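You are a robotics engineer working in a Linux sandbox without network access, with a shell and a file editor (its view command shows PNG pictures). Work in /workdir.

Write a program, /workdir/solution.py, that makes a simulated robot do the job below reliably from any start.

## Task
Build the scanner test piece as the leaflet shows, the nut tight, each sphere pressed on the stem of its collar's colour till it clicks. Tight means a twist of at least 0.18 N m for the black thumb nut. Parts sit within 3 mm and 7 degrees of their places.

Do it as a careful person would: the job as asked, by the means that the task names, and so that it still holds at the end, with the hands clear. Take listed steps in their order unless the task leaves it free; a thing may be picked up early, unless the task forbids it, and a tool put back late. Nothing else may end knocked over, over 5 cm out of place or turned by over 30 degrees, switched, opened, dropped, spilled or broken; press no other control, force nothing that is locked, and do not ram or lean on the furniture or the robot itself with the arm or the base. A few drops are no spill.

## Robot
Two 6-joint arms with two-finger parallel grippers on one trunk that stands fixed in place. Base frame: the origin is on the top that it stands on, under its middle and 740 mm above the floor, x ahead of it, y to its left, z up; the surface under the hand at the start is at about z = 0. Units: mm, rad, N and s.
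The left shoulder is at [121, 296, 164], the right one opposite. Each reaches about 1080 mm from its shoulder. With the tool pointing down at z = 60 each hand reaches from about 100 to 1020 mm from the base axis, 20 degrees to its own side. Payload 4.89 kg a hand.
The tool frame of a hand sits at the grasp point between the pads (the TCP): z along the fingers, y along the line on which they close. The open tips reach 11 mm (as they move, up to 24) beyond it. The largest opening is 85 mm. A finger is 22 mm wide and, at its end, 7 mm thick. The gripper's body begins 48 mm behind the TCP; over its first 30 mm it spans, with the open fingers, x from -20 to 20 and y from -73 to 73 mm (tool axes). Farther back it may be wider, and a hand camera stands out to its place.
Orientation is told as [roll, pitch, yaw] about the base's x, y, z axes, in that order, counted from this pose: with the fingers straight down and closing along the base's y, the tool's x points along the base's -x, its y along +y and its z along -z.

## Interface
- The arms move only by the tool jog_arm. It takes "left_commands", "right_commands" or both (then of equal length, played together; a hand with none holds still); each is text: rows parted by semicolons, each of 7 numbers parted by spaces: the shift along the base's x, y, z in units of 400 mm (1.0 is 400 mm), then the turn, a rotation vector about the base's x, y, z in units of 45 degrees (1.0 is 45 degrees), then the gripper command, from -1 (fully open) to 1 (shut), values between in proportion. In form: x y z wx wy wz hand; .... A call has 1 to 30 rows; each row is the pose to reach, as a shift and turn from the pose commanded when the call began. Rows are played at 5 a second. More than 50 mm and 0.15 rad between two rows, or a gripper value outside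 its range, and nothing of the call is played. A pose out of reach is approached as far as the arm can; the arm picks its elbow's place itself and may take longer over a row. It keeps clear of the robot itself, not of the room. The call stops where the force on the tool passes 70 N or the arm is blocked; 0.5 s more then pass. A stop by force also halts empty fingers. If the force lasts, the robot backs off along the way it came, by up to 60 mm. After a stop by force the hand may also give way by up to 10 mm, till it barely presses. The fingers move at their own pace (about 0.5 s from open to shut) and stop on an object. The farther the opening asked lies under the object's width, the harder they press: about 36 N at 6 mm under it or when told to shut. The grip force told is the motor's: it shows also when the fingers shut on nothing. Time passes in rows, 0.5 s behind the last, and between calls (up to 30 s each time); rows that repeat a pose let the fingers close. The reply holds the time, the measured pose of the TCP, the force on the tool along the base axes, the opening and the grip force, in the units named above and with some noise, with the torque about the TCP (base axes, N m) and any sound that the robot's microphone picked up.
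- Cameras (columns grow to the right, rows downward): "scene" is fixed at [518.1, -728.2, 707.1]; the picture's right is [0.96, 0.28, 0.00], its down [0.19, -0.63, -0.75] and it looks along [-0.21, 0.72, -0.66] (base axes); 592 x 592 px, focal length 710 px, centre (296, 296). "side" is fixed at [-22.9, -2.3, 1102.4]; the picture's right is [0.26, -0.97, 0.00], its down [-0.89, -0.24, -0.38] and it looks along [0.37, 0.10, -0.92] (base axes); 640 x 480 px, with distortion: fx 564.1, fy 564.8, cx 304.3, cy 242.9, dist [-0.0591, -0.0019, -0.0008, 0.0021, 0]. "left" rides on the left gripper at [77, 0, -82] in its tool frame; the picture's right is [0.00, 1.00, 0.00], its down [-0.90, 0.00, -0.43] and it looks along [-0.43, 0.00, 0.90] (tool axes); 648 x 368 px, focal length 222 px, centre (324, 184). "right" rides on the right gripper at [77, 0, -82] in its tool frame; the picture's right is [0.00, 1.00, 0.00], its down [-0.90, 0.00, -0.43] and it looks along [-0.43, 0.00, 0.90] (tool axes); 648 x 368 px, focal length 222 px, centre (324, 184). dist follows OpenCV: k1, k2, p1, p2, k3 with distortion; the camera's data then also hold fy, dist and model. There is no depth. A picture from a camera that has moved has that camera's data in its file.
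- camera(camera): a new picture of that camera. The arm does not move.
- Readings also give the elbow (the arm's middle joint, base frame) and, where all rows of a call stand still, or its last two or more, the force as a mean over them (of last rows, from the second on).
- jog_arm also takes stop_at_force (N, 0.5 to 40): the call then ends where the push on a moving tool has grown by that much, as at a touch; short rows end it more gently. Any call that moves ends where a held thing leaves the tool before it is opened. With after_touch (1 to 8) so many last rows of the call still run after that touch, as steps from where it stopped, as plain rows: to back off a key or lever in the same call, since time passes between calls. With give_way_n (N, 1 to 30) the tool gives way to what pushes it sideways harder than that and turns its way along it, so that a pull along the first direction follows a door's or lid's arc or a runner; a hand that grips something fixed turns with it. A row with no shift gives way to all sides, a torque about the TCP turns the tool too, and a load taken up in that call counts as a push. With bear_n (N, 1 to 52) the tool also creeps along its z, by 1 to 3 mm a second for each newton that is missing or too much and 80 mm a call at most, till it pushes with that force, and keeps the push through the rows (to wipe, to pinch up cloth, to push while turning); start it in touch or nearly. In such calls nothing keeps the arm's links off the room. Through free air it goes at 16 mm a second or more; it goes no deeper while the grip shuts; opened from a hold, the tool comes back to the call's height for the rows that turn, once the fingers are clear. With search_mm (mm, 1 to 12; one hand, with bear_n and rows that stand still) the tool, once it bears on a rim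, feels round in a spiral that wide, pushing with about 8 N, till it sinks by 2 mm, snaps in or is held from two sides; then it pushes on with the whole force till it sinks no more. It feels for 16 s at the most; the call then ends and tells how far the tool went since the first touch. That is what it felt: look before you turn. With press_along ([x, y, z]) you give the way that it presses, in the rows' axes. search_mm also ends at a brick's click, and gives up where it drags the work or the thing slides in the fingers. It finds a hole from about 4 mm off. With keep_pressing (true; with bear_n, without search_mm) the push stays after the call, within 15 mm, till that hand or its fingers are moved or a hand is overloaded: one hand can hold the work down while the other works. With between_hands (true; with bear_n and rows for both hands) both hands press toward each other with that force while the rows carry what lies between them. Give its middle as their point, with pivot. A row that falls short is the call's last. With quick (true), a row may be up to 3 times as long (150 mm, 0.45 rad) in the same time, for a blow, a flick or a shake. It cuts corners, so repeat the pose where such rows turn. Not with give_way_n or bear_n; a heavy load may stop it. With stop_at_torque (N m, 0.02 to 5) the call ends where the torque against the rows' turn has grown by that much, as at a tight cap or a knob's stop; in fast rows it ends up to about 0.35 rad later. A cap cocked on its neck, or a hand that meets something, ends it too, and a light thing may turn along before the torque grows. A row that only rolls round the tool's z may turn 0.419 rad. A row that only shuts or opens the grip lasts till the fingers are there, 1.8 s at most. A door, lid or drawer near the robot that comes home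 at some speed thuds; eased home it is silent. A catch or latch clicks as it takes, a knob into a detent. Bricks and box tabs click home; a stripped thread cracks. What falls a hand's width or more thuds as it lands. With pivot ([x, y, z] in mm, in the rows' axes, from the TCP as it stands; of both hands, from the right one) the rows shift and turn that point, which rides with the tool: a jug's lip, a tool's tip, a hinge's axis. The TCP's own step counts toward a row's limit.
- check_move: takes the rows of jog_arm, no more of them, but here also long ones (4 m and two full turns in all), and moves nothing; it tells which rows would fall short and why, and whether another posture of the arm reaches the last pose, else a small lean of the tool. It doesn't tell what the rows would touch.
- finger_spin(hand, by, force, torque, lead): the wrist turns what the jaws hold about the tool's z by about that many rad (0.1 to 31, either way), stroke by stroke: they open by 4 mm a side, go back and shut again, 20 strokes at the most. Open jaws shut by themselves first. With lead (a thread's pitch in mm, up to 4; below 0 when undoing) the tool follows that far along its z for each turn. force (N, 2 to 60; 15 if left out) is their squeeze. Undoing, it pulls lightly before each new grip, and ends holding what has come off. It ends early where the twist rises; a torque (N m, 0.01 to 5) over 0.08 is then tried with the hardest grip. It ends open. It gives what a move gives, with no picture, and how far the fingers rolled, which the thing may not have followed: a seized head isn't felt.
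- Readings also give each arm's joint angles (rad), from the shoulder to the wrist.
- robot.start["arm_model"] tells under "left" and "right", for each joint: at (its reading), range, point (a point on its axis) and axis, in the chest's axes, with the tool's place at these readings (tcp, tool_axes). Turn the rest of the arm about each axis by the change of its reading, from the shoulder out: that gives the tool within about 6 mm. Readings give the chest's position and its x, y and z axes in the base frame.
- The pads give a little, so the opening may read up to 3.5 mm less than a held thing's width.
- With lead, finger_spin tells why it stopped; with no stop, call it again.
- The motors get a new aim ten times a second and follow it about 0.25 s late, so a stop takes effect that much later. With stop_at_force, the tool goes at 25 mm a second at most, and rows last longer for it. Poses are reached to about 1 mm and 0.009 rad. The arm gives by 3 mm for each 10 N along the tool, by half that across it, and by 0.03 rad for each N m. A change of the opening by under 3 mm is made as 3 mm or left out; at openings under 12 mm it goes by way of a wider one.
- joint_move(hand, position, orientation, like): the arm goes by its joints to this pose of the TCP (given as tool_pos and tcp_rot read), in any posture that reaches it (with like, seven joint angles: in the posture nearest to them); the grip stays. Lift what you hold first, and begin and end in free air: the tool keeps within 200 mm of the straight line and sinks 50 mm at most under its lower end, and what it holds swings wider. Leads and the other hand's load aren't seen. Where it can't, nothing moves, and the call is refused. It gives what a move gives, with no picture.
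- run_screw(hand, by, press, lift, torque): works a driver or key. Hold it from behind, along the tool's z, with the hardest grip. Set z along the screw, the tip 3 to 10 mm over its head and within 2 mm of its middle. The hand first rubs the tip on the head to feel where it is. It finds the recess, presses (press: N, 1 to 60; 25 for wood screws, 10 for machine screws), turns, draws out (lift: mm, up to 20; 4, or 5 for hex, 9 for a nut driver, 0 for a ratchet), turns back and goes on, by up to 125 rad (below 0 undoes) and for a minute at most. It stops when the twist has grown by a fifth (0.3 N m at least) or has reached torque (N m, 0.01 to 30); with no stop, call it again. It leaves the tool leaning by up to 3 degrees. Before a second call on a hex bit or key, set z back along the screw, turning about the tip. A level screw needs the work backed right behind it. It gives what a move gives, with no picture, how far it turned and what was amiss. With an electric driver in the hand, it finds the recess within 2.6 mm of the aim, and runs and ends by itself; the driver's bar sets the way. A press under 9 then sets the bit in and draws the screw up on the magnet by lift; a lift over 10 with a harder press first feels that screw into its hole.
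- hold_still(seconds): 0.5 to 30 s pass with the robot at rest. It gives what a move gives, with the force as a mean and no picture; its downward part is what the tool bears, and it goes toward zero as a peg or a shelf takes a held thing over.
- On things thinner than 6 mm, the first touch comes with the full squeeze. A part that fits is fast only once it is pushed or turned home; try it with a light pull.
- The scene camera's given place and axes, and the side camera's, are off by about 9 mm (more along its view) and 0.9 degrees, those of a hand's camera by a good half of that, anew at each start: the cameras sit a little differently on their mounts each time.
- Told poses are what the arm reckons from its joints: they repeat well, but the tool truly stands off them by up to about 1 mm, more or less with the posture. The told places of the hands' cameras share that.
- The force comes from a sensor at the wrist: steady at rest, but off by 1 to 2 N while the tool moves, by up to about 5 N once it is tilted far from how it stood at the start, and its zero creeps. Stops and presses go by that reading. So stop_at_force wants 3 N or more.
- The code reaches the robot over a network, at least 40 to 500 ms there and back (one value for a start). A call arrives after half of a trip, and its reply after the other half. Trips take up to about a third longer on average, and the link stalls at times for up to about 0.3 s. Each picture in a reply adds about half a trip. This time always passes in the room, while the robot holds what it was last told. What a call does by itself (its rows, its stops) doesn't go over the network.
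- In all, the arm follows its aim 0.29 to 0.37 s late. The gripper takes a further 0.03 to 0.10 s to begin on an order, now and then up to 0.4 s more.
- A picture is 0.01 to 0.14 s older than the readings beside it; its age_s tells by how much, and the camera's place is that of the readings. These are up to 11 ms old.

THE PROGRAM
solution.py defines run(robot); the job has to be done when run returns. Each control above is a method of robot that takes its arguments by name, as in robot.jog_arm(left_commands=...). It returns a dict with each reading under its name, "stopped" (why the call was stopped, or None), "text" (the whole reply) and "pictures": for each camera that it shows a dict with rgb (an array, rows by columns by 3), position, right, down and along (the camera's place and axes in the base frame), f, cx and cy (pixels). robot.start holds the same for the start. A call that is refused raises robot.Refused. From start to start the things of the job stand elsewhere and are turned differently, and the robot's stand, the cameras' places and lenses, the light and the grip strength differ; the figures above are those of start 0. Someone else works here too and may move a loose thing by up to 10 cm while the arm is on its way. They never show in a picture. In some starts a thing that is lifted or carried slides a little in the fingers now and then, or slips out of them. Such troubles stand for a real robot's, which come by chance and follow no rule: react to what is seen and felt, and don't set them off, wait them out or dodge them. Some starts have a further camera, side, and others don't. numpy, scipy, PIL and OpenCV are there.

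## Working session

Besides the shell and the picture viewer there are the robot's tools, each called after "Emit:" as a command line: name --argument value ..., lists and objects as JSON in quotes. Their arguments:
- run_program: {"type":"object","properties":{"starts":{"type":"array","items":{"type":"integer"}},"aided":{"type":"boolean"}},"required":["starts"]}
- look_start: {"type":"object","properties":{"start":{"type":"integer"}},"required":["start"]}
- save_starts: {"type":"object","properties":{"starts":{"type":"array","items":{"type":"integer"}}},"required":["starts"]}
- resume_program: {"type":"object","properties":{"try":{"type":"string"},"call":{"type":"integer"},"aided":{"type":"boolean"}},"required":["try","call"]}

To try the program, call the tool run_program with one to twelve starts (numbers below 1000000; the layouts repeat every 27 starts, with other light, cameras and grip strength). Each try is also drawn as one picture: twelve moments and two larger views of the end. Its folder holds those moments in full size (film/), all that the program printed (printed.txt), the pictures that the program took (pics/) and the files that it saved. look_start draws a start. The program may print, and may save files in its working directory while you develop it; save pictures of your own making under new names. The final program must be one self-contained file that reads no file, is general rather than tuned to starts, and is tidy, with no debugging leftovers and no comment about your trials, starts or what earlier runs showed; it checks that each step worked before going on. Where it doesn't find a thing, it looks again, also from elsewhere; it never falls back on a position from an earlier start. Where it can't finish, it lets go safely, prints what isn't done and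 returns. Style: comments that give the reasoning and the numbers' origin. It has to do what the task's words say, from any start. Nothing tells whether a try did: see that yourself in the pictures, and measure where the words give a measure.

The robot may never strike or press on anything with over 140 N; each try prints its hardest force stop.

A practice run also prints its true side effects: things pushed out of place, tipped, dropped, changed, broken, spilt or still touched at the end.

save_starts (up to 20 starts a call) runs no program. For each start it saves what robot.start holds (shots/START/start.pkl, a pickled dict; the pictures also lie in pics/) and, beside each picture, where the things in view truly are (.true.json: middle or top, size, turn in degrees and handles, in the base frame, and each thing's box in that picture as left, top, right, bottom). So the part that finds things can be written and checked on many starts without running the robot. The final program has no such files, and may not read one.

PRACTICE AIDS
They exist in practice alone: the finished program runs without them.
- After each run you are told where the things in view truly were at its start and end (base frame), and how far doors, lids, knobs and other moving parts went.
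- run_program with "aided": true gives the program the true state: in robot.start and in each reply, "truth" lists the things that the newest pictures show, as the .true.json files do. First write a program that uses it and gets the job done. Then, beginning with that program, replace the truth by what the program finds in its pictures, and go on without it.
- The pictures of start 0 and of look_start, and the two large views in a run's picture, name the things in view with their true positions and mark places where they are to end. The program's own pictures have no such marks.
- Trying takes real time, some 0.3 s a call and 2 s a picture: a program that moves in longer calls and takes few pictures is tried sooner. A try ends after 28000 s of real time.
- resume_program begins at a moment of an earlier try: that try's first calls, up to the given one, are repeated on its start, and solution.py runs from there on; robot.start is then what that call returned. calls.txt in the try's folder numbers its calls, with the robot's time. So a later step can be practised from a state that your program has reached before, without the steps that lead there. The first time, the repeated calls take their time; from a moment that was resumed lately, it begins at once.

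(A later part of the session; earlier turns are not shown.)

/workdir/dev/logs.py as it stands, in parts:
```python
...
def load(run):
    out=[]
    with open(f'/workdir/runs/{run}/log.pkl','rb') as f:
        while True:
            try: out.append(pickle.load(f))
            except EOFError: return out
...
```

Emit:
run_program --starts '[183,184,185,186,187,188,189,190,191,192,193,194]'

```text
start 183: the program ran to its end; ended at 746 s after 318 calls; force stops 0; side effects: none; picture: runs/042_start183/film.png
truly, at the start (base frame, mm): test piece base middle [289.0, -18.0, 35.0], turned -176.0 degrees; red stem middle [330.0, 343.0, 35.0], turned -85.0 degrees; yellow stem middle [404.0, 319.0, 44.0], turned -89.0 degrees; green stem middle [406.0, 157.0, 53.0], turned -89.0 degrees; blue stem middle [405.0, 265.0, 62.0], turned -89.0 degrees; large step plate middle [341.0, -250.0, 13.0], turned 47.0 degrees; medium step plate middle [297.0, -375.0, 13.0], turned 142.0 degrees; small step plate middle [426.0, -236.0, 13.0], turned 87.0 degrees; gauge cone middle [217.0, -409.0, 30.0], turned -60.0 degrees; red collar sphere middle [334.0, 423.0, 12.0], turned 35.0 degrees; yellow collar sphere middle [303.0, 239.0, 22.0], turned -120.0 degrees; green collar sphere middle [496.0, 283.0, 16.0], turned -156.0 degrees; blue collar sphere middle [207.0, 144.0, 32.0], turned -59.0 degrees; black thumb nut middle [172.0, -304.0, 13.0], turned 56.0 degrees; test piece leaflet middle [580.0, -47.0, 133.0], turned -92.0 degrees; sphere parts board middle [320.0, 237.0, 12.0], turned -89.0 degrees
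truly, at the end (base frame, mm): test piece base middle [289.0, -19.0, 35.0], turned -176.0 degrees; red stem middle [180.0, 29.0, 50.0], turned -157.0 degrees; yellow stem middle [390.0, 43.0, 59.0], turned -130.0 degrees; green stem middle [188.0, -81.0, 68.0], turned -130.0 degrees; blue stem middle [397.0, -67.0, 77.0], turned -130.0 degrees; large step plate middle [323.0, -16.0, 28.0], turned 94.0 degrees; medium step plate middle [324.0, -16.0, 38.0], turned -176.0 degrees; small step plate middle [324.0, -17.0, 48.0], turned 94.0 degrees; gauge cone middle [240.0, -22.0, 45.0], turned -146.0 degrees; red collar sphere middle [180.0, 29.0, 86.0], turned 96.0 degrees; yellow collar sphere middle [390.0, 43.0, 107.0], turned 95.0 degrees; green collar sphere middle [188.0, -81.0, 127.0], turned 54.0 degrees; blue collar sphere middle [397.0, -66.0, 148.0], turned -25.0 degrees; black thumb nut middle [323.0, -16.0, 61.0], turned -76.0 degrees; gauge parts board middle [310.0, -328.0, 4.0], turned -88.0 degrees; sphere parts board middle [320.0, 237.0, 12.0], turned -89.0 degrees
The test piece is built.

start 184: the program ran to its end; ended at 744 s after 322 calls; force stops 0; side effects: none; picture: runs/042_start184/film.png
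truly, at the start (base frame, mm): test piece base middle [243.0, 1.0, 35.0], turned -11.0 degrees; red stem middle [313.0, 419.0, 35.0], turned 37.0 degrees; yellow stem middle [378.0, 389.0, 44.0], turned -91.0 degrees; green stem middle [376.0, 227.0, 53.0], turned -91.0 degrees; blue stem middle [377.0, 335.0, 62.0], turned -91.0 degrees; large step plate middle [345.0, -178.0, 13.0], turned 147.0 degrees; medium step plate middle [208.0, -369.0, 13.0], turned 76.0 degrees; small step plate middle [409.0, -393.0, 10.0], turned -43.0 degrees; gauge cone middle [430.0, -327.0, 30.0], turned -109.0 degrees; red collar sphere middle [216.0, 398.0, 20.0], turned 83.0 degrees; yellow collar sphere middle [409.0, 502.0, 14.0], turned -100.0 degrees; green collar sphere middle [260.0, 248.0, 24.0], turned -4.0 degrees; blue collar sphere middle [239.0, 309.0, 32.0], turned -81.0 degrees; black thumb nut middle [174.0, -289.0, 12.0], turned 168.0 degrees; test piece leaflet middle [569.0, 26.0, 133.0], turned -89.0 degrees; sphere parts board middle [292.0, 309.0, 12.0], turned -91.0 degrees
truly, at the end (base frame, mm): test piece base middle [242.0, 0.0, 35.0], turned -10.0 degrees; red stem middle [336.0, -73.0, 50.0], turned -48.0 degrees; yellow stem middle [129.0, -36.0, 59.0], turned 169.0 degrees; green stem middle [355.0, 35.0, 68.0], turned -117.0 degrees; blue stem middle [149.0, 72.0, 77.0], turned -161.0 degrees; large step plate middle [208.0, 6.0, 28.0], turned 170.0 degrees; medium step plate middle [208.0, 6.0, 38.0], turned 80.0 degrees; small step plate middle [208.0, 6.0, 48.0], turned 79.0 degrees; gauge cone middle [290.0, -9.0, 45.0], turned -60.0 degrees; red collar sphere middle [336.0, -73.0, 86.0], turned 111.0 degrees; yellow collar sphere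 middle [129.0, -36.0, 107.0], turned -107.0 degrees; green collar sphere middle [355.0, 35.0, 127.0], turned 71.0 degrees; blue collar sphere middle [149.0, 72.0, 148.0], turned -76.0 degrees; black thumb nut middle [208.0, 6.0, 61.0], turned 66.0 degrees; sphere parts board middle [292.0, 309.0, 12.0], turned -91.0 degrees; gauge parts board middle [313.0, -272.0, 4.0], turned -86.0 degrees
The test piece is built.

start 185: the program ran to its end; ended at 757 s after 307 calls; force stops 0; side effects: none; picture: runs/042_start185/film.png
truly, at the start (base frame, mm): test piece base middle [302.0, -5.0, 35.0], turned 178.0 degrees; red stem middle [236.0, 213.0, 35.0], turned -143.0 degrees; yellow stem middle [449.0, 371.0, 44.0], turned -90.0 degrees; green stem middle [449.0, 209.0, 53.0], turned -90.0 degrees; blue stem middle [449.0, 317.0, 62.0], turned -90.0 degrees; large step plate middle [419.0, -375.0, 13.0], turned -106.0 degrees; medium step plate middle [303.0, -164.0, 13.0], turned -139.0 degrees; small step plate middle [498.0, -265.0, 12.0], turned -159.0 degrees; gauge cone middle [254.0, -376.0, 30.0], turned 31.0 degrees; red collar sphere middle [375.0, 200.0, 20.0], turned 166.0 degrees; yellow collar sphere middle [357.0, 482.0, 14.0], turned -88.0 degrees; green collar sphere middle [253.0, 364.0, 24.0], turned -98.0 degrees; blue collar sphere middle [269.0, 268.0, 32.0], turned -53.0 degrees; black thumb nut middle [337.0, -312.0, 17.0], turned -101.0 degrees; test piece leaflet middle [608.0, 62.0, 133.0], turned -90.0 degrees; sphere parts board middle [364.0, 290.0, 12.0], turned -90.0 degrees
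truly, at the end (base frame, mm): test piece base middle [301.0, -6.0, 35.0], turned 178.0 degrees; red stem middle [198.0, 53.0, 50.0], turned -175.0 degrees; yellow stem middle [408.0, 45.0, 59.0], turned -137.0 degrees; green stem middle [194.0, -57.0, 68.0], turned -130.0 degrees; blue stem middle [404.0, -65.0, 77.0], turned -137.0 degrees; large step plate middle [336.0, -7.0, 28.0], turned -2.0 degrees; medium step plate middle [336.0, -7.0, 38.0], turned -92.0 degrees; small step plate middle [336.0, -7.0, 48.0], turned -93.0 degrees; gauge cone middle [253.0, -4.0, 45.0], turned -16.0 degrees; red collar sphere middle [198.0, 53.0, 86.0], turned 15.0 degrees; yellow collar sphere middle [408.0, 45.0, 107.0], turned -89.0 degrees; green collar sphere middle [194.0, -57.0, 127.0], turned 37.0 degrees; blue collar sphere middle [404.0, -65.0, 148.0], turned -10.0 degrees; black thumb nut middle [336.0, -7.0, 61.0], turned -84.0 degrees; sphere parts board middle [364.0, 290.0, 12.0], turned -90.0 degrees; gauge parts board middle [364.0, -270.0, 4.0], turned -90.0 degrees
The test piece is built.

start 186: the program ran to its end; ended at 827 s after 318 calls; force stops 0; side effects: none; picture: runs/042_start186/film.png
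truly, at the start (base frame, mm): test piece base middle [305.0, -98.0, 35.0], turned 24.0 degrees; red stem middle [344.0, 207.0, 35.0], turned -48.0 degrees; yellow stem middle [435.0, 276.0, 44.0], turned -91.0 degrees; green stem middle [433.0, 114.0, 53.0], turned -91.0 degrees; blue stem middle [434.0, 222.0, 62.0], turned -91.0 degrees; large step plate middle [324.0, -376.0, 13.0], turned -27.0 degrees; medium step plate middle [235.0, -329.0, 13.0], turned -178.0 degrees; small step plate middle [441.0, -490.0, 12.0], turned -15.0 degrees; gauge cone middle [217.0, -416.0, 27.0], turned -62.0 degrees; red collar sphere middle [367.0, 122.0, 20.0], turned 57.0 degrees; yellow collar sphere middle [499.0, -21.0, 14.0], turned -5.0 degrees; green collar sphere middle [260.0, 109.0, 24.0], turned -10.0 degrees; blue collar sphere middle [251.0, 437.0, 18.0], turned -145.0 degrees; black thumb nut middle [437.0, -320.0, 17.0], turned 150.0 degrees; test piece leaflet middle [616.0, -29.0, 133.0], turned -89.0 degrees; sphere parts board middle [349.0, 195.0, 12.0], turned -91.0 degrees
truly, at the end (base frame, mm): test piece base middle [304.0, -99.0, 35.0], turned 25.0 degrees; red stem middle [423.0, -105.0, 50.0], turned -84.0 degrees; yellow stem middle [232.0, -193.0, 59.0], turned -111.0 degrees; green stem middle [377.0, -5.0, 68.0], turned -111.0 degrees; blue stem middle [186.0, -93.0, 77.0], turned -141.0 degrees; large step plate middle [273.0, -113.0, 28.0], turned 25.0 degrees; medium step plate middle [273.0, -114.0, 38.0], turned -65.0 degrees; small step plate middle [272.0, -113.0, 48.0], turned 25.0 degrees; gauge cone middle [348.0, -79.0, 45.0], turned -126.0 degrees; red collar sphere middle [423.0, -105.0, 86.0], turned 51.0 degrees;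 yellow collar sphere middle [232.0, -193.0, 107.0], turned -12.0 degrees; green collar sphere middle [377.0, -5.0, 127.0], turned 107.0 degrees; blue collar sphere middle [186.0, -93.0, 148.0], turned 173.0 degrees; black thumb nut middle [273.0, -113.0, 61.0], turned 163.0 degrees; gauge parts board middle [361.0, -373.0, 4.0], turned -89.0 degrees; sphere parts board middle [349.0, 195.0, 12.0], turned -91.0 degrees
The test piece is built.

start 187: the program ran to its end; ended at 791 s after 320 calls; force stops 0; side effects: none; picture: runs/042_start187/film.png
truly, at the start (base frame, mm): test piece base middle [382.0, -44.0, 35.0], turned 97.0 degrees; red stem middle [346.0, 230.0, 35.0], turned 34.0 degrees; yellow stem middle [455.0, 312.0, 44.0], turned -93.0 degrees; green stem middle [446.0, 150.0, 53.0], turned -93.0 degrees; blue stem middle [452.0, 258.0, 62.0], turned -93.0 degrees; large step plate middle [392.0, -298.0, 13.0], turned 7.0 degrees; medium step plate middle [302.0, -239.0, 13.0], turned 8.0 degrees; small step plate middle [483.0, -236.0, 13.0], turned -60.0 degrees; gauge cone middle [480.0, -441.0, 30.0], turned -147.0 degrees; red collar sphere middle [411.0, 158.0, 20.0], turned -8.0 degrees; yellow collar sphere middle [276.0, 328.0, 22.0], turned -135.0 degrees; green collar sphere middle [399.0, 221.0, 24.0], turned -31.0 degrees; blue collar sphere middle [344.0, 158.0, 32.0], turned -65.0 degrees; black thumb nut middle [226.0, -252.0, 12.0], turned 97.0 degrees; test piece leaflet middle [626.0, -11.0, 133.0], turned -89.0 degrees; sphere parts board middle [366.0, 236.0, 12.0], turned -93.0 degrees
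truly, at the end (base frame, mm): test piece base middle [381.0, -45.0, 35.0], turned 96.0 degrees; red stem middle [424.0, 66.0, 50.0], turned 10.0 degrees; yellow stem middle [447.0, -143.0, 59.0], turned -146.0 degrees; green stem middle [315.0, 53.0, 68.0], turned -117.0 degrees; blue stem middle [338.0, -155.0, 77.0], turned -147.0 degrees; large step plate middle [385.0, -80.0, 28.0], turned 6.0 degrees; medium step plate middle [385.0, -80.0, 38.0], turned 6.0 degrees; small step plate middle [385.0, -80.0, 48.0], turned 6.0 degrees; gauge cone middle [376.0, 3.0, 45.0], turned -80.0 degrees; red collar sphere middle [424.0, 66.0, 86.0], turned 128.0 degrees; yellow collar sphere middle [447.0, -143.0, 107.0], turned 79.0 degrees; green collar sphere middle [315.0, 53.0, 127.0], turned 121.0 degrees; blue collar sphere middle [338.0, -155.0, 148.0], turned -118.0 degrees; black thumb nut middle [385.0, -80.0, 61.0], turned 176.0 degrees; gauge parts board middle [363.0, -328.0, 4.0], turned -90.0 degrees; sphere parts board middle [366.0, 236.0, 12.0], turned -93.0 degrees
The test piece is built.

start 188: the program ran to its end; ended at 852 s after 351 calls; force stops 0; side effects: none; picture: runs/042_start188/film.png
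truly, at the start (base frame, mm): test piece base middle [337.0, -5.0, 35.0], turned 3.0 degrees; red stem middle [196.0, 346.0, 8.0], turned 81.0 degrees; yellow stem middle [452.0, 369.0, 44.0], turned -94.0 degrees; green stem middle [442.0, 207.0, 53.0], turned -94.0 degrees; blue stem middle [449.0, 315.0, 62.0], turned -94.0 degrees; large step plate middle [234.0, -263.0, 13.0], turned -172.0 degrees; medium step plate middle [432.0, -245.0, 13.0], turned 2.0 degrees; small step plate middle [343.0, -191.0, 13.0], turned 2.0 degrees; gauge cone middle [426.0, -359.0, 30.0], turned -84.0 degrees; red collar sphere middle [458.0, 99.0, 12.0], turned -85.0 degrees; yellow collar sphere middle [300.0, 293.0, 22.0], turned 32.0 degrees; green collar sphere middle [485.0, 269.0, 24.0], turned -93.0 degrees; blue collar sphere middle [314.0, 207.0, 32.0], turned 179.0 degrees; black thumb nut middle [373.0, -341.0, 17.0], turned -82.0 degrees; test piece leaflet middle [619.0, -12.0, 133.0], turned -92.0 degrees; sphere parts board middle [362.0, 293.0, 12.0], turned -94.0 degrees
truly, at the end (base frame, mm): test piece base middle [336.0, -5.0, 35.0], turned 3.0 degrees; red stem middle [444.0, -55.0, 50.0], turned -27.0 degrees; yellow stem middle [234.0, -66.0, 59.0], turned -165.0 degrees; green stem middle [438.0, 55.0, 68.0], turned -106.0 degrees; blue stem middle [228.0, 44.0, 77.0], turned -150.0 degrees; large step plate middle [301.0, -7.0, 28.0], turned -177.0 degrees; medium step plate middle [301.0, -8.0, 38.0], turned 3.0 degrees; small step plate middle [301.0, -8.0, 48.0], turned 3.0 degrees; gauge cone middle [384.0, -3.0, 45.0], turned -37.0 degrees; red collar sphere middle [444.0, -55.0, 86.0], turned -53.0 degrees; yellow collar sphere middle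 [234.0, -66.0, 107.0], turned 6.0 degrees; green collar sphere middle [438.0, 55.0, 127.0], turned 78.0 degrees; blue collar sphere middle [228.0, 44.0, 148.0], turned -164.0 degrees; black thumb nut middle [301.0, -7.0, 61.0], turned -63.0 degrees; sphere parts board middle [362.0, 293.0, 12.0], turned -94.0 degrees; gauge parts board middle [359.0, -276.0, 4.0], turned -86.0 degrees
Once more: the red stem cannot be set in as it is held.
Once more: the red sphere had to be pushed into the open.
The test piece is built.

start 189: the program ran to its end; ended at 751 s after 334 calls; force stops 0; side effects: none; picture: runs/042_start189/film.png
truly, at the start (base frame, mm): test piece base middle [286.0, 19.0, 35.0], turned 10.0 degrees; red stem middle [267.0, 398.0, 35.0], turned 37.0 degrees; yellow stem middle [449.0, 377.0, 44.0], turned -91.0 degrees; green stem middle [447.0, 215.0, 53.0], turned -91.0 degrees; blue stem middle [448.0, 323.0, 62.0], turned -91.0 degrees; large step plate middle [240.0, -266.0, 13.0], turned -6.0 degrees; medium step plate middle [438.0, -141.0, 13.0], turned 161.0 degrees; small step plate middle [268.0, -359.0, 11.0], turned -35.0 degrees; gauge cone middle [216.0, -196.0, 27.0], turned -38.0 degrees; red collar sphere middle [397.0, 288.0, 20.0], turned -129.0 degrees; yellow collar sphere middle [319.0, 316.0, 22.0], turned 143.0 degrees; green collar sphere middle [293.0, 190.0, 24.0], turned -57.0 degrees; blue collar sphere middle [358.0, 216.0, 32.0], turned -161.0 degrees; black thumb nut middle [398.0, -252.0, 17.0], turned 105.0 degrees; test piece leaflet middle [623.0, -72.0, 133.0], turned -94.0 degrees; gauge parts board middle [356.0, -243.0, 4.0], turned -94.0 degrees
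truly, at the end (base frame, mm): test piece base middle [285.0, 18.0, 35.0], turned 10.0 degrees; red stem middle [398.0, -17.0, 50.0], turned -73.0 degrees; yellow stem middle [192.0, -55.0, 59.0], turned -155.0 degrees; green stem middle [379.0, 91.0, 68.0], turned -110.0 degrees; blue stem middle [172.0, 53.0, 77.0], turned -155.0 degrees; large step plate middle [251.0, 12.0, 28.0], turned 100.0 degrees; medium step plate middle [251.0, 12.0, 38.0], turned -170.0 degrees; small step plate middle [251.0, 12.0, 48.0], turned -80.0 degrees; gauge cone middle [333.0, 27.0, 45.0], turned -89.0 degrees; red collar sphere middle [398.0, -17.0, 86.0], turned 68.0 degrees; yellow collar sphere middle [192.0, -55.0, 107.0], turned 47.0 degrees; green collar sphere middle [379.0, 91.0, 127.0], turned 122.0 degrees; blue collar sphere middle [172.0, 53.0, 148.0], turned -165.0 degrees; black thumb nut middle [251.0, 12.0, 61.0], turned 121.0 degrees; sphere parts board middle [363.0, 297.0, 12.0], turned -91.0 degrees; gauge parts board middle [356.0, -243.0, 4.0], turned -94.0 degrees
The test piece is built.

start 190: the program ran to its end; ended at 835 s after 357 calls; force stops 0; side effects: none; picture: runs/042_start190/film.png
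truly, at the start (base frame, mm): test piece base middle [325.0, 69.0, 35.0], turned -91.0 degrees; red stem middle [217.0, 445.0, 35.0], turned -166.0 degrees; yellow stem middle [399.0, 421.0, 44.0], turned -90.0 degrees; green stem middle [399.0, 259.0, 53.0], turned -90.0 degrees; blue stem middle [399.0, 367.0, 62.0], turned -90.0 degrees; large step plate middle [337.0, -288.0, 13.0], turned -174.0 degrees; medium step plate middle [234.0, -115.0, 13.0], turned 159.0 degrees; small step plate middle [450.0, -239.0, 11.0], turned 143.0 degrees; gauge cone middle [170.0, -277.0, 27.0], turned -87.0 degrees; red collar sphere middle [208.0, 285.0, 20.0], turned 128.0 degrees; yellow collar sphere middle [392.0, 537.0, 14.0], turned 136.0 degrees; green collar sphere middle [429.0, 325.0, 25.0], turned 179.0 degrees; blue collar sphere middle [265.0, 318.0, 32.0], turned 25.0 degrees; black thumb nut middle [433.0, -133.0, 17.0], turned -125.0 degrees; test piece leaflet middle [578.0, 47.0, 133.0], turned -91.0 degrees; gauge parts board middle [314.0, -220.0, 4.0], turned -90.0 degrees
truly, at the end (base frame, mm): test piece base middle [324.0, 69.0, 35.0], turned -91.0 degrees; red stem middle [269.0, -36.0, 50.0], turned 133.0 degrees; yellow stem middle [270.0, 174.0, 59.0], turned -136.0 degrees; green stem middle [379.0, -37.0, 68.0], turned -136.0 degrees; blue stem middle [381.0, 173.0, 77.0], turned -121.0 degrees; large step plate middle [325.0, 104.0, 28.0], turned -91.0 degrees; medium step plate middle [325.0, 103.0, 38.0], turned -90.0 degrees; small step plate middle [325.0, 104.0, 48.0], turned 180.0 degrees; gauge cone middle [324.0, 21.0, 45.0], turned 167.0 degrees; red collar sphere middle [269.0, -36.0, 86.0], turned 43.0 degrees; yellow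 collar sphere middle [270.0, 174.0, 107.0], turned -79.0 degrees; green collar sphere middle [379.0, -37.0, 127.0], turned 54.0 degrees; blue collar sphere middle [381.0, 173.0, 148.0], turned 54.0 degrees; black thumb nut middle [325.0, 104.0, 61.0], turned -133.0 degrees; sphere parts board middle [314.0, 340.0, 12.0], turned -90.0 degrees; gauge parts board middle [314.0, -220.0, 4.0], turned -90.0 degrees
Once more: the medium step plate cannot be set in as it is held.
The medium step plate slipped out of the fingers.
Once more: the right arm was held up: stopped in row 8 (right hand): the held thing left the tool; the commanded pose is now the measured one.
The medium step plate slipped out of the fingers.
The test piece is built.

start 191: the program ran to its end; ended at 780 s after 323 calls; force stops 0; side effects: none; picture: runs/042_start191/film.png
truly, at the start (base frame, mm): test piece base middle [292.0, 9.0, 35.0], turned -144.0 degrees; red stem middle [478.0, 415.0, 27.0], turned -104.0 degrees; yellow stem middle [449.0, 371.0, 44.0], turned -90.0 degrees; green stem middle [449.0, 209.0, 53.0], turned -90.0 degrees; blue stem middle [449.0, 317.0, 62.0], turned -90.0 degrees; large step plate middle [444.0, -229.0, 13.0], turned 48.0 degrees; medium step plate middle [453.0, -380.0, 13.0], turned 129.0 degrees; small step plate middle [360.0, -364.0, 13.0], turned 129.0 degrees; gauge cone middle [273.0, -282.0, 30.0], turned 37.0 degrees; red collar sphere middle [486.0, 265.0, 20.0], turned -138.0 degrees; yellow collar sphere middle [350.0, 180.0, 22.0], turned -174.0 degrees; green collar sphere middle [303.0, 422.0, 16.0], turned 84.0 degrees; blue collar sphere middle [303.0, 284.0, 32.0], turned 27.0 degrees; black thumb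 nut middle [227.0, -197.0, 12.0], turned 157.0 degrees; test piece leaflet middle [607.0, 3.0, 133.0], turned -90.0 degrees; sphere parts board middle [364.0, 290.0, 12.0], turned -90.0 degrees
truly, at the end (base frame, mm): test piece base middle [292.0, 9.0, 35.0], turned -144.0 degrees; red stem middle [175.0, -9.0, 50.0], turned -173.0 degrees; yellow stem middle [344.0, 116.0, 59.0], turned -129.0 degrees; green stem middle [240.0, -97.0, 68.0], turned -129.0 degrees; blue stem middle [409.0, 27.0, 77.0], turned -129.0 degrees; large step plate middle [320.0, 29.0, 28.0], turned 126.0 degrees; medium step plate middle [320.0, 30.0, 38.0], turned -143.0 degrees; small step plate middle [320.0, 29.0, 48.0], turned -143.0 degrees; gauge cone middle [253.0, -19.0, 45.0], turned -2.0 degrees; red collar sphere middle [175.0, -9.0, 86.0], turned 30.0 degrees; yellow collar sphere middle [344.0, 116.0, 107.0], turned 50.0 degrees; green collar sphere middle [240.0, -97.0, 127.0], turned 63.0 degrees; blue collar sphere middle [409.0, 27.0, 148.0], turned 49.0 degrees; black thumb nut middle [320.0, 30.0, 61.0], turned 64.0 degrees; sphere parts board middle [364.0, 290.0, 12.0], turned -90.0 degrees; gauge parts board middle [364.0, -270.0, 4.0], turned -90.0 degrees
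The test piece is built.

start 192: the program ran to its end; ended at 866 s after 362 calls; force stops 0; side effects: none; picture: runs/042_start192/film.png
truly, at the start (base frame, mm): test piece base middle [252.0, 30.0, 35.0], turned -25.0 degrees; red stem middle [227.0, 207.0, 35.0], turned -51.0 degrees; yellow stem middle [349.0, 371.0, 44.0], turned -90.0 degrees; green stem middle [349.0, 209.0, 53.0], turned -90.0 degrees; blue stem middle [349.0, 317.0, 62.0], turned -90.0 degrees; large step plate middle [255.0, -343.0, 13.0], turned -10.0 degrees; medium step plate middle [263.0, -232.0, 13.0], turned -112.0 degrees; small step plate middle [364.0, -360.0, 11.0], turned 60.0 degrees; gauge cone middle [181.0, -337.0, 30.0], turned 168.0 degrees; red collar sphere middle [147.0, 225.0, 20.0], turned 85.0 degrees; yellow collar sphere middle [517.0, 334.0, 14.0], turned -35.0 degrees; green collar sphere middle [280.0, 385.0, 24.0], turned -98.0 degrees; blue collar sphere middle [191.0, 536.0, 18.0], turned -4.0 degrees; black thumb nut middle [184.0, -149.0, 17.0], turned -134.0 degrees; test piece leaflet middle [526.0, -2.0, 133.0], turned -91.0 degrees; sphere parts board middle [264.0, 290.0, 12.0], turned -90.0 degrees
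truly, at the end (base frame, mm): test piece base middle [251.0, 29.0, 35.0], turned -24.0 degrees; red stem middle [323.0, -64.0, 50.0], turned -76.0 degrees; yellow stem middle [132.0, 22.0, 59.0], turned -174.0 degrees; green stem middle [369.0, 36.0, 68.0], turned -114.0 degrees; blue stem middle [178.0, 123.0, 77.0], turned -144.0 degrees; large step plate middle [219.0, 44.0, 28.0], turned 66.0 degrees; medium step plate middle [219.0, 44.0, 38.0], turned -114.0 degrees; small step plate middle [219.0, 43.0, 48.0], turned 156.0 degrees; gauge cone middle [295.0, 9.0, 45.0], turned -142.0 degrees; red collar sphere middle [323.0, -64.0, 86.0], turned 45.0 degrees; yellow collar sphere middle [132.0, 22.0, 107.0], turned -138.0 degrees; green collar sphere middle [369.0, 36.0, 127.0], turned -110.0 degrees; blue collar sphere middle [178.0, 123.0, 148.0], turned -48.0 degrees; black thumb nut middle [219.0, 44.0, 61.0], turned -140.0 degrees; sphere parts board middle [264.0, 290.0, 12.0], turned -90.0 degrees; gauge parts board middle [235.0, -246.0, 4.0], turned -87.0 degrees
Once more: the left arm was held up: stopped in row 9 (left hand): the held thing left the tool; the commanded pose is now the measured one.
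The yellow sphere slipped out of the fingers.
Once more: the left arm was held up: stopped in row 8 (left hand): the held thing left the tool; the commanded pose is now the measured one.
The green sphere slipped out of the fingers.
The test piece is built.

start 193: the program ran to its end; ended at 896 s after 372 calls; force stops 0; side effects: none; picture: runs/042_start193/film.png
truly, at the start (base frame, mm): test piece base middle [310.0, 94.0, 35.0], turned -28.0 degrees; red stem middle [290.0, 434.0, 35.0], turned 121.0 degrees; yellow stem middle [430.0, 488.0, 44.0], turned -86.0 degrees; green stem middle [440.0, 326.0, 53.0], turned -86.0 degrees; blue stem middle [433.0, 434.0, 62.0], turned -86.0 degrees; large step plate middle [293.0, -265.0, 13.0], turned -154.0 degrees; medium step plate middle [369.0, -274.0, 13.0], turned 15.0 degrees; small step plate middle [497.0, -218.0, 10.0], turned 160.0 degrees; gauge cone middle [353.0, -186.0, 30.0], turned -7.0 degrees; red collar sphere middle [418.0, 217.0, 12.0], turned -155.0 degrees; yellow collar sphere middle [474.0, 430.0, 22.0], turned -99.0 degrees; green collar sphere middle [401.0, 304.0, 24.0], turned 84.0 degrees; blue collar sphere middle [349.0, 474.0, 32.0], turned 100.0 degrees; black thumb nut middle [454.0, -293.0, 17.0], turned -78.0 degrees; test piece leaflet middle [615.0, 146.0, 133.0], turned -90.0 degrees; gauge parts board middle [355.0, -208.0, 4.0], turned -84.0 degrees
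truly, at the end (base frame, mm): test piece base middle [309.0, 94.0, 35.0], turned -28.0 degrees; red stem middle [376.0, -4.0, 50.0], turned 48.0 degrees; yellow stem middle [191.0, 94.0, 59.0], turned -155.0 degrees; green stem middle [428.0, 93.0, 68.0], turned -114.0 degrees; blue stem middle [242.0, 191.0, 77.0], turned -131.0 degrees; large step plate middle [279.0, 110.0, 28.0], turned -118.0 degrees; medium step plate middle [278.0, 110.0, 38.0], turned 62.0 degrees; small step plate middle [279.0, 110.0, 48.0], turned 152.0 degrees; gauge cone middle [351.0, 71.0, 45.0], turned 25.0 degrees; red collar sphere middle [376.0, -4.0, 86.0], turned 176.0 degrees; yellow collar sphere middle [191.0, 94.0, 107.0], turned 30.0 degrees; green collar sphere middle [428.0, 93.0, 127.0], turned 90.0 degrees; blue collar sphere middle [242.0, 191.0, 148.0], turned 87.0 degrees; black thumb nut middle [278.0, 110.0, 61.0], turned -43.0 degrees; sphere parts board middle [350.0, 402.0, 12.0], turned -86.0 degrees; gauge parts board middle [355.0, -208.0, 4.0], turned -84.0 degrees
Once more: the right arm was held up: stopped in row 7 (right hand): the held thing left the tool; the commanded pose is now the measured one.
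The medium step plate slipped out of the fingers.
Once more: the blue sphere is not on its seat.
The test piece is built.

start 194: the program ran to its end; ended at 1002 s after 379 calls; force stops 0; side effects: none; picture: runs/042_start194/film.png
truly, at the start (base frame, mm): test piece base middle [279.0, 6.0, 35.0], turned -8.0 degrees; red stem middle [220.0, 419.0, 7.0], turned 21.0 degrees; yellow stem middle [437.0, 364.0, 44.0], turned -87.0 degrees; green stem middle [444.0, 202.0, 53.0], turned -87.0 degrees; blue stem middle [440.0, 310.0, 62.0], turned -87.0 degrees; large step plate middle [504.0, -272.0, 10.0], turned -142.0 degrees; medium step plate middle [246.0, -397.0, 9.0], turned 100.0 degrees; small step plate middle [338.0, -141.0, 11.0], turned -76.0 degrees; gauge cone middle [294.0, -236.0, 30.0], turned 25.0 degrees; red collar sphere middle [408.0, 205.0, 20.0], turned 105.0 degrees; yellow collar sphere middle [339.0, 212.0, 22.0], turned -44.0 degrees; green collar sphere middle [245.0, 157.0, 23.0], turned -71.0 degrees; blue collar sphere middle [389.0, 319.0, 32.0], turned 18.0 degrees; black thumb nut middle [485.0, -365.0, 13.0], turned 151.0 degrees; test piece leaflet middle [608.0, 99.0, 133.0], turned -91.0 degrees; gauge parts board middle [355.0, -263.0, 4.0], turned -94.0 degrees
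truly, at the end (base frame, mm): test piece base middle [278.0, 7.0, 35.0], turned -8.0 degrees; red stem middle [374.0, -63.0, 50.0], turned 8.0 degrees; yellow stem middle [167.0, -33.0, 59.0], turned -156.0 degrees; green stem middle [390.0, 46.0, 68.0], turned -111.0 degrees; blue stem middle [182.0, 76.0, 77.0], turned -141.0 degrees; large step plate middle [244.0, 12.0, 28.0], turned -98.0 degrees; medium step plate middle [244.0, 12.0, 38.0], turned 82.0 degrees; small step plate middle [244.0, 12.0, 48.0], turned -99.0 degrees; gauge cone middle [326.0, 0.0, 45.0], turned 64.0 degrees; red collar sphere middle [374.0, -63.0, 86.0], turned 44.0 degrees; yellow collar sphere middle [167.0, -33.0, 107.0], turned 70.0 degrees; green collar sphere middle [390.0, 46.0, 127.0], turned 165.0 degrees; blue collar sphere middle [182.0, 76.0, 148.0], turned -6.0 degrees; black thumb nut middle [244.0, 12.0, 61.0], turned -94.0 degrees; sphere parts board middle [356.0, 279.0, 12.0], turned -87.0 degrees; gauge parts board middle [355.0, -263.0, 4.0], turned -94.0 degrees
truly, parts that move: brown sample box inner wall turns from 90 (shut) to 0 (open) degrees: 0 at the start, 0 to 0 on the way, 0 at the end; brown sample box wall top turns from 90 (shut) to 0 (open) degrees: -0 at the start, -0 to -0 on the way, -0 at the end
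Once more: the fingers missed the medium step plate.
Once more: the medium step plate is no longer where it was.
Once more: the red stem cannot be set in as it is held.
The test piece is built.
```

View /workdir/runs/042_start194/film.png

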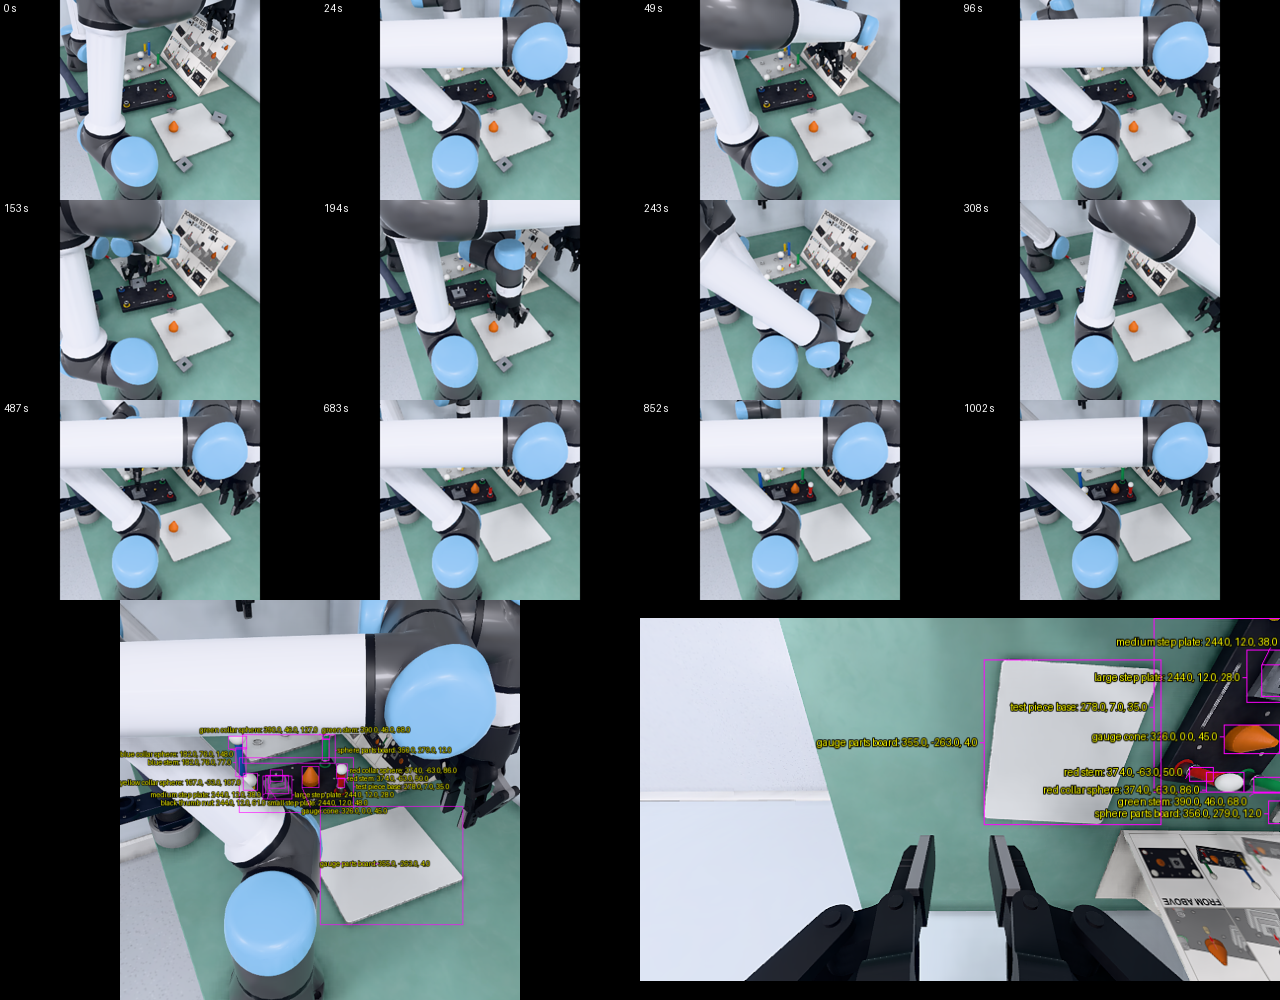

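```bash
cd /workdir && ls shots | tr '\n' ' '; echo; python3 - <<'EOF'
import glob,json,collections
c=collections.defaultdict(list)
for f in glob.glob('/workdir/shots/*/pics/*.true.json')+glob.glob('/workdir/shots/*/*.true.json'):
    d=json.load(open(f))
    items=d if isinstance(d,list) else d.get('things',d)
    for t in items:
        n=t.get('name') if isinstance(t,dict) else t
        c[n].append((f.split('/')[3], t if isinstance(t,dict) else items[t]))
for n,v in c.items():
    print(n,len(v), '' if any(k in n for k in ('stem','sphere','plate','cone','nut','board','leaflet','base')) else [(s,{k:x for k,x in t.items() if k in('middle','top','size')}) for s,t in v[:3]])
EOF
```

```text
0 1 10 11 12 13 14 15 16 17 18 19 2 20 21 22 23 24 25 26 27 28 29 3 30 31 32 33 34 35 36 37 38 39 4 5 6 7 8 9 
test piece base 160 
red stem 160 
yellow stem 160 
green stem 160 
blue stem 160 
large step plate 160 
medium step plate 160 
small step plate 160 
gauge cone 160 
red collar sphere 160 
yellow collar sphere 160 
green collar sphere 160 
blue collar sphere 156 
black thumb nut 160 
test piece leaflet 160 
sphere parts board 104 
gauge parts board 56 
```

Emit:
run_program --starts '[195,196,197]'

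```text
start 195: the program ran to its end; ended at 1126 s after 405 calls; force stops 0; side effects: none; picture: runs/043_start195/film.png
truly, at the start (base frame, mm): test piece base middle [335.0, 109.0, 35.0], turned -112.0 degrees; red stem middle [434.0, 389.0, 35.0], turned -51.0 degrees; yellow stem middle [453.0, 474.0, 44.0], turned -94.0 degrees; green stem middle [441.0, 312.0, 53.0], turned -94.0 degrees; blue stem middle [449.0, 420.0, 62.0], turned -94.0 degrees; large step plate middle [466.0, -287.0, 12.0], turned -16.0 degrees; medium step plate middle [259.0, -161.0, 13.0], turned 82.0 degrees; small step plate middle [399.0, -102.0, 13.0], turned 115.0 degrees; gauge cone middle [349.0, -212.0, 30.0], turned 38.0 degrees; red collar sphere middle [329.0, 500.0, 20.0], turned -56.0 degrees; yellow collar sphere middle [276.0, 487.0, 22.0], turned 143.0 degrees; green collar sphere middle [400.0, 370.0, 24.0], turned -29.0 degrees; blue collar sphere middle [285.0, 338.0, 32.0], turned -109.0 degrees; black thumb nut middle [331.0, -121.0, 17.0], turned -138.0 degrees; test piece leaflet middle [628.0, 76.0, 133.0], turned -88.0 degrees; gauge parts board middle [364.0, -170.0, 4.0], turned -90.0 degrees
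truly, at the end (base frame, mm): test piece base middle [335.0, 109.0, 35.0], turned -112.0 degrees; red stem middle [244.0, 33.0, 50.0], turned -130.0 degrees; yellow stem middle [324.0, 227.0, 59.0], turned -132.0 degrees; green stem middle [346.0, -9.0, 68.0], turned -145.0 degrees; blue stem middle [426.0, 185.0, 77.0], turned -136.0 degrees; large step plate middle [348.0, 142.0, 28.0], turned 68.0 degrees; medium step plate middle [348.0, 142.0, 38.0], turned 68.0 degrees; small step plate middle [348.0, 141.0, 48.0], turned 158.0 degrees; gauge cone middle [317.0, 65.0, 45.0], turned 76.0 degrees; red collar sphere middle [244.0, 33.0, 86.0], turned 69.0 degrees; yellow collar sphere middle [324.0, 227.0, 107.0], turned 71.0 degrees; green collar sphere middle [346.0, -9.0, 127.0], turned 24.0 degrees; blue collar sphere middle [426.0, 185.0, 148.0], turned 111.0 degrees; black thumb nut middle [348.0, 141.0, 61.0], turned -139.0 degrees; sphere parts board middle [362.0, 399.0, 12.0], turned -94.0 degrees; gauge parts board middle [364.0, -170.0, 4.0], turned -90.0 degrees
Once more: the green sphere did not go on.
Once more: the blue sphere is not on its seat.
The test piece is built.

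start 196: the program ran to its end; ended at 841 s after 322 calls; force stops 0; side effects: none; picture: runs/043_start196/film.png
truly, at the start (base frame, mm): test piece base middle [344.0, 64.0, 35.0], turned -178.0 degrees; red stem middle [467.0, 211.0, 27.0], turned 1.0 degrees; yellow stem middle [449.0, 421.0, 44.0], turned -90.0 degrees; green stem middle [449.0, 259.0, 53.0], turned -90.0 degrees; blue stem middle [449.0, 367.0, 62.0], turned -90.0 degrees; large step plate middle [479.0, -300.0, 13.0], turned -114.0 degrees; medium step plate middle [342.0, -256.0, 13.0], turned 85.0 degrees; small step plate middle [330.0, -163.0, 13.0], turned -119.0 degrees; gauge cone middle [344.0, -322.0, 30.0], turned 85.0 degrees; red collar sphere middle [235.0, 212.0, 14.0], turned -106.0 degrees; yellow collar sphere middle [242.0, 477.0, 14.0], turned 40.0 degrees; green collar sphere middle [412.0, 246.0, 24.0], turned 17.0 degrees; blue collar sphere middle [324.0, 314.0, 32.0], turned -110.0 degrees; black thumb nut middle [277.0, -335.0, 13.0], turned -14.0 degrees; test piece leaflet middle [613.0, 11.0, 133.0], turned -89.0 degrees; sphere parts board middle [364.0, 340.0, 12.0], turned -90.0 degrees
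truly, at the end (base frame, mm): test piece base middle [344.0, 64.0, 35.0], turned -179.0 degrees; red stem middle [238.0, 116.0, 50.0], turned -27.0 degrees; yellow stem middle [448.0, 121.0, 59.0], turned -133.0 degrees; green stem middle [241.0, 6.0, 68.0], turned -134.0 degrees; blue stem middle [450.0, 11.0, 77.0], turned -133.0 degrees; large step plate middle [379.0, 65.0, 28.0], turned -89.0 degrees; medium step plate middle [379.0, 65.0, 38.0], turned 92.0 degrees; small step plate middle [379.0, 64.0, 48.0], turned -88.0 degrees; gauge cone middle [296.0, 63.0, 45.0], turned 147.0 degrees; red collar sphere middle [238.0, 116.0, 86.0], turned 25.0 degrees; yellow collar sphere middle [448.0, 121.0, 107.0], turned 89.0 degrees; green collar sphere middle [241.0, 6.0, 127.0], turned 103.0 degrees; blue collar sphere middle [450.0, 11.0, 148.0], turned 162.0 degrees; black thumb nut middle [379.0, 65.0, 61.0], turned 88.0 degrees; sphere parts board middle [364.0, 340.0, 12.0], turned -90.0 degrees; gauge parts board middle [364.0, -210.0, 4.0], turned -87.0 degrees
The test piece is built.

start 197: the program ran to its end; ended at 755 s after 332 calls; force stops 0; side effects: none; picture: runs/043_start197/film.png
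truly, at the start (base frame, mm): test piece base middle [221.0, 65.0, 35.0], turned -106.0 degrees; red stem middle [191.0, 252.0, 35.0], turned 78.0 degrees; yellow stem middle [399.0, 421.0, 44.0], turned -90.0 degrees; green stem middle [399.0, 259.0, 53.0], turned -90.0 degrees; blue stem middle [399.0, 367.0, 62.0], turned -90.0 degrees; large step plate middle [452.0, -325.0, 11.0], turned 179.0 degrees; medium step plate middle [218.0, -147.0, 13.0], turned 0.0 degrees; small step plate middle [416.0, -265.0, 13.0], turned -76.0 degrees; gauge cone middle [172.0, -249.0, 27.0], turned 34.0 degrees; red collar sphere middle [283.0, 335.0, 20.0], turned 90.0 degrees; yellow collar sphere middle [263.0, 279.0, 22.0], turned -42.0 degrees; green collar sphere middle [520.0, 449.0, 16.0], turned -147.0 degrees; blue collar sphere middle [218.0, 443.0, 32.0], turned 145.0 degrees; black thumb nut middle [179.0, -332.0, 13.0], turned -8.0 degrees; test piece leaflet middle [563.0, -36.0, 133.0], turned -90.0 degrees; sphere parts board middle [314.0, 340.0, 12.0], turned -90.0 degrees
truly, at the end (base frame, mm): test piece base middle [221.0, 65.0, 35.0], turned -106.0 degrees; red stem middle [139.0, -20.0, 50.0], turned 92.0 degrees; yellow stem middle [197.0, 181.0, 59.0], turned -151.0 degrees; green stem middle [244.0, -51.0, 68.0], turned -136.0 degrees; blue stem middle [303.0, 151.0, 77.0], turned -136.0 degrees; large step plate middle [231.0, 99.0, 28.0], turned -106.0 degrees; medium step plate middle [231.0, 99.0, 38.0], turned -16.0 degrees; small step plate middle [230.0, 98.0, 48.0], turned -16.0 degrees; gauge cone middle [208.0, 19.0, 45.0], turned -28.0 degrees; red collar sphere middle [139.0, -20.0, 86.0], turned 40.0 degrees; yellow collar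 sphere middle [197.0, 181.0, 107.0], turned -120.0 degrees; green collar sphere middle [244.0, -51.0, 127.0], turned 129.0 degrees; blue collar sphere middle [303.0, 151.0, 148.0], turned -21.0 degrees; black thumb nut middle [231.0, 99.0, 61.0], turned -86.0 degrees; sphere parts board middle [314.0, 340.0, 12.0], turned -90.0 degrees; gauge parts board middle [318.0, -228.0, 4.0], turned -92.0 degrees
The test piece is built.
```

```bash
cd /workdir && cmp solution.py runs/043_start197/solution.py && cmp solution.py runs/041_start171/solution.py && echo same; grep -c "#dev" solution.py; R="runs/041_* runs/042_* runs/043_*"; for d in $R; do n=$(grep -c "slipped out" $d/printed.txt); [ $n -gt 0 ] && echo "$d slips $n"; done; for d in $R; do cat $d/printed.txt; done | sed -E 's/(large|medium|small) step plate|thumb nut|cone|(red|yellow|green|blue) (stem|sphere)/PART/; s/row [0-9]+//; s/(left|right) (arm|hand)/ARM/g' | sort | uniq -c | sort -rn
```

```text
same
0
runs/041_start172 slips 1
runs/041_start177 slips 1
runs/041_start181 slips 2
runs/042_start190 slips 2
runs/042_start192 slips 2
runs/042_start193 slips 1
     27 The test piece is built.
      9 The PART slipped out of the fingers.
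      7 Once more: the ARM was held up: stopped in  (ARM): the held thing left the tool; the commanded pose is now the measured one.
      5 Once more: the fingers missed the PART.
      4 Once more: the PART cannot be set in as it is held.
      2 Once more: the PART is not on its seat.
      2 Once more: the PART is no longer where it was.
      2 Once more: the PART had to be pushed into the open.
      2 Once more: the ARM was held up: it fell short.
      1 Once more: the PART did not go on.
      1 Once more: the PART did not come up well.
```

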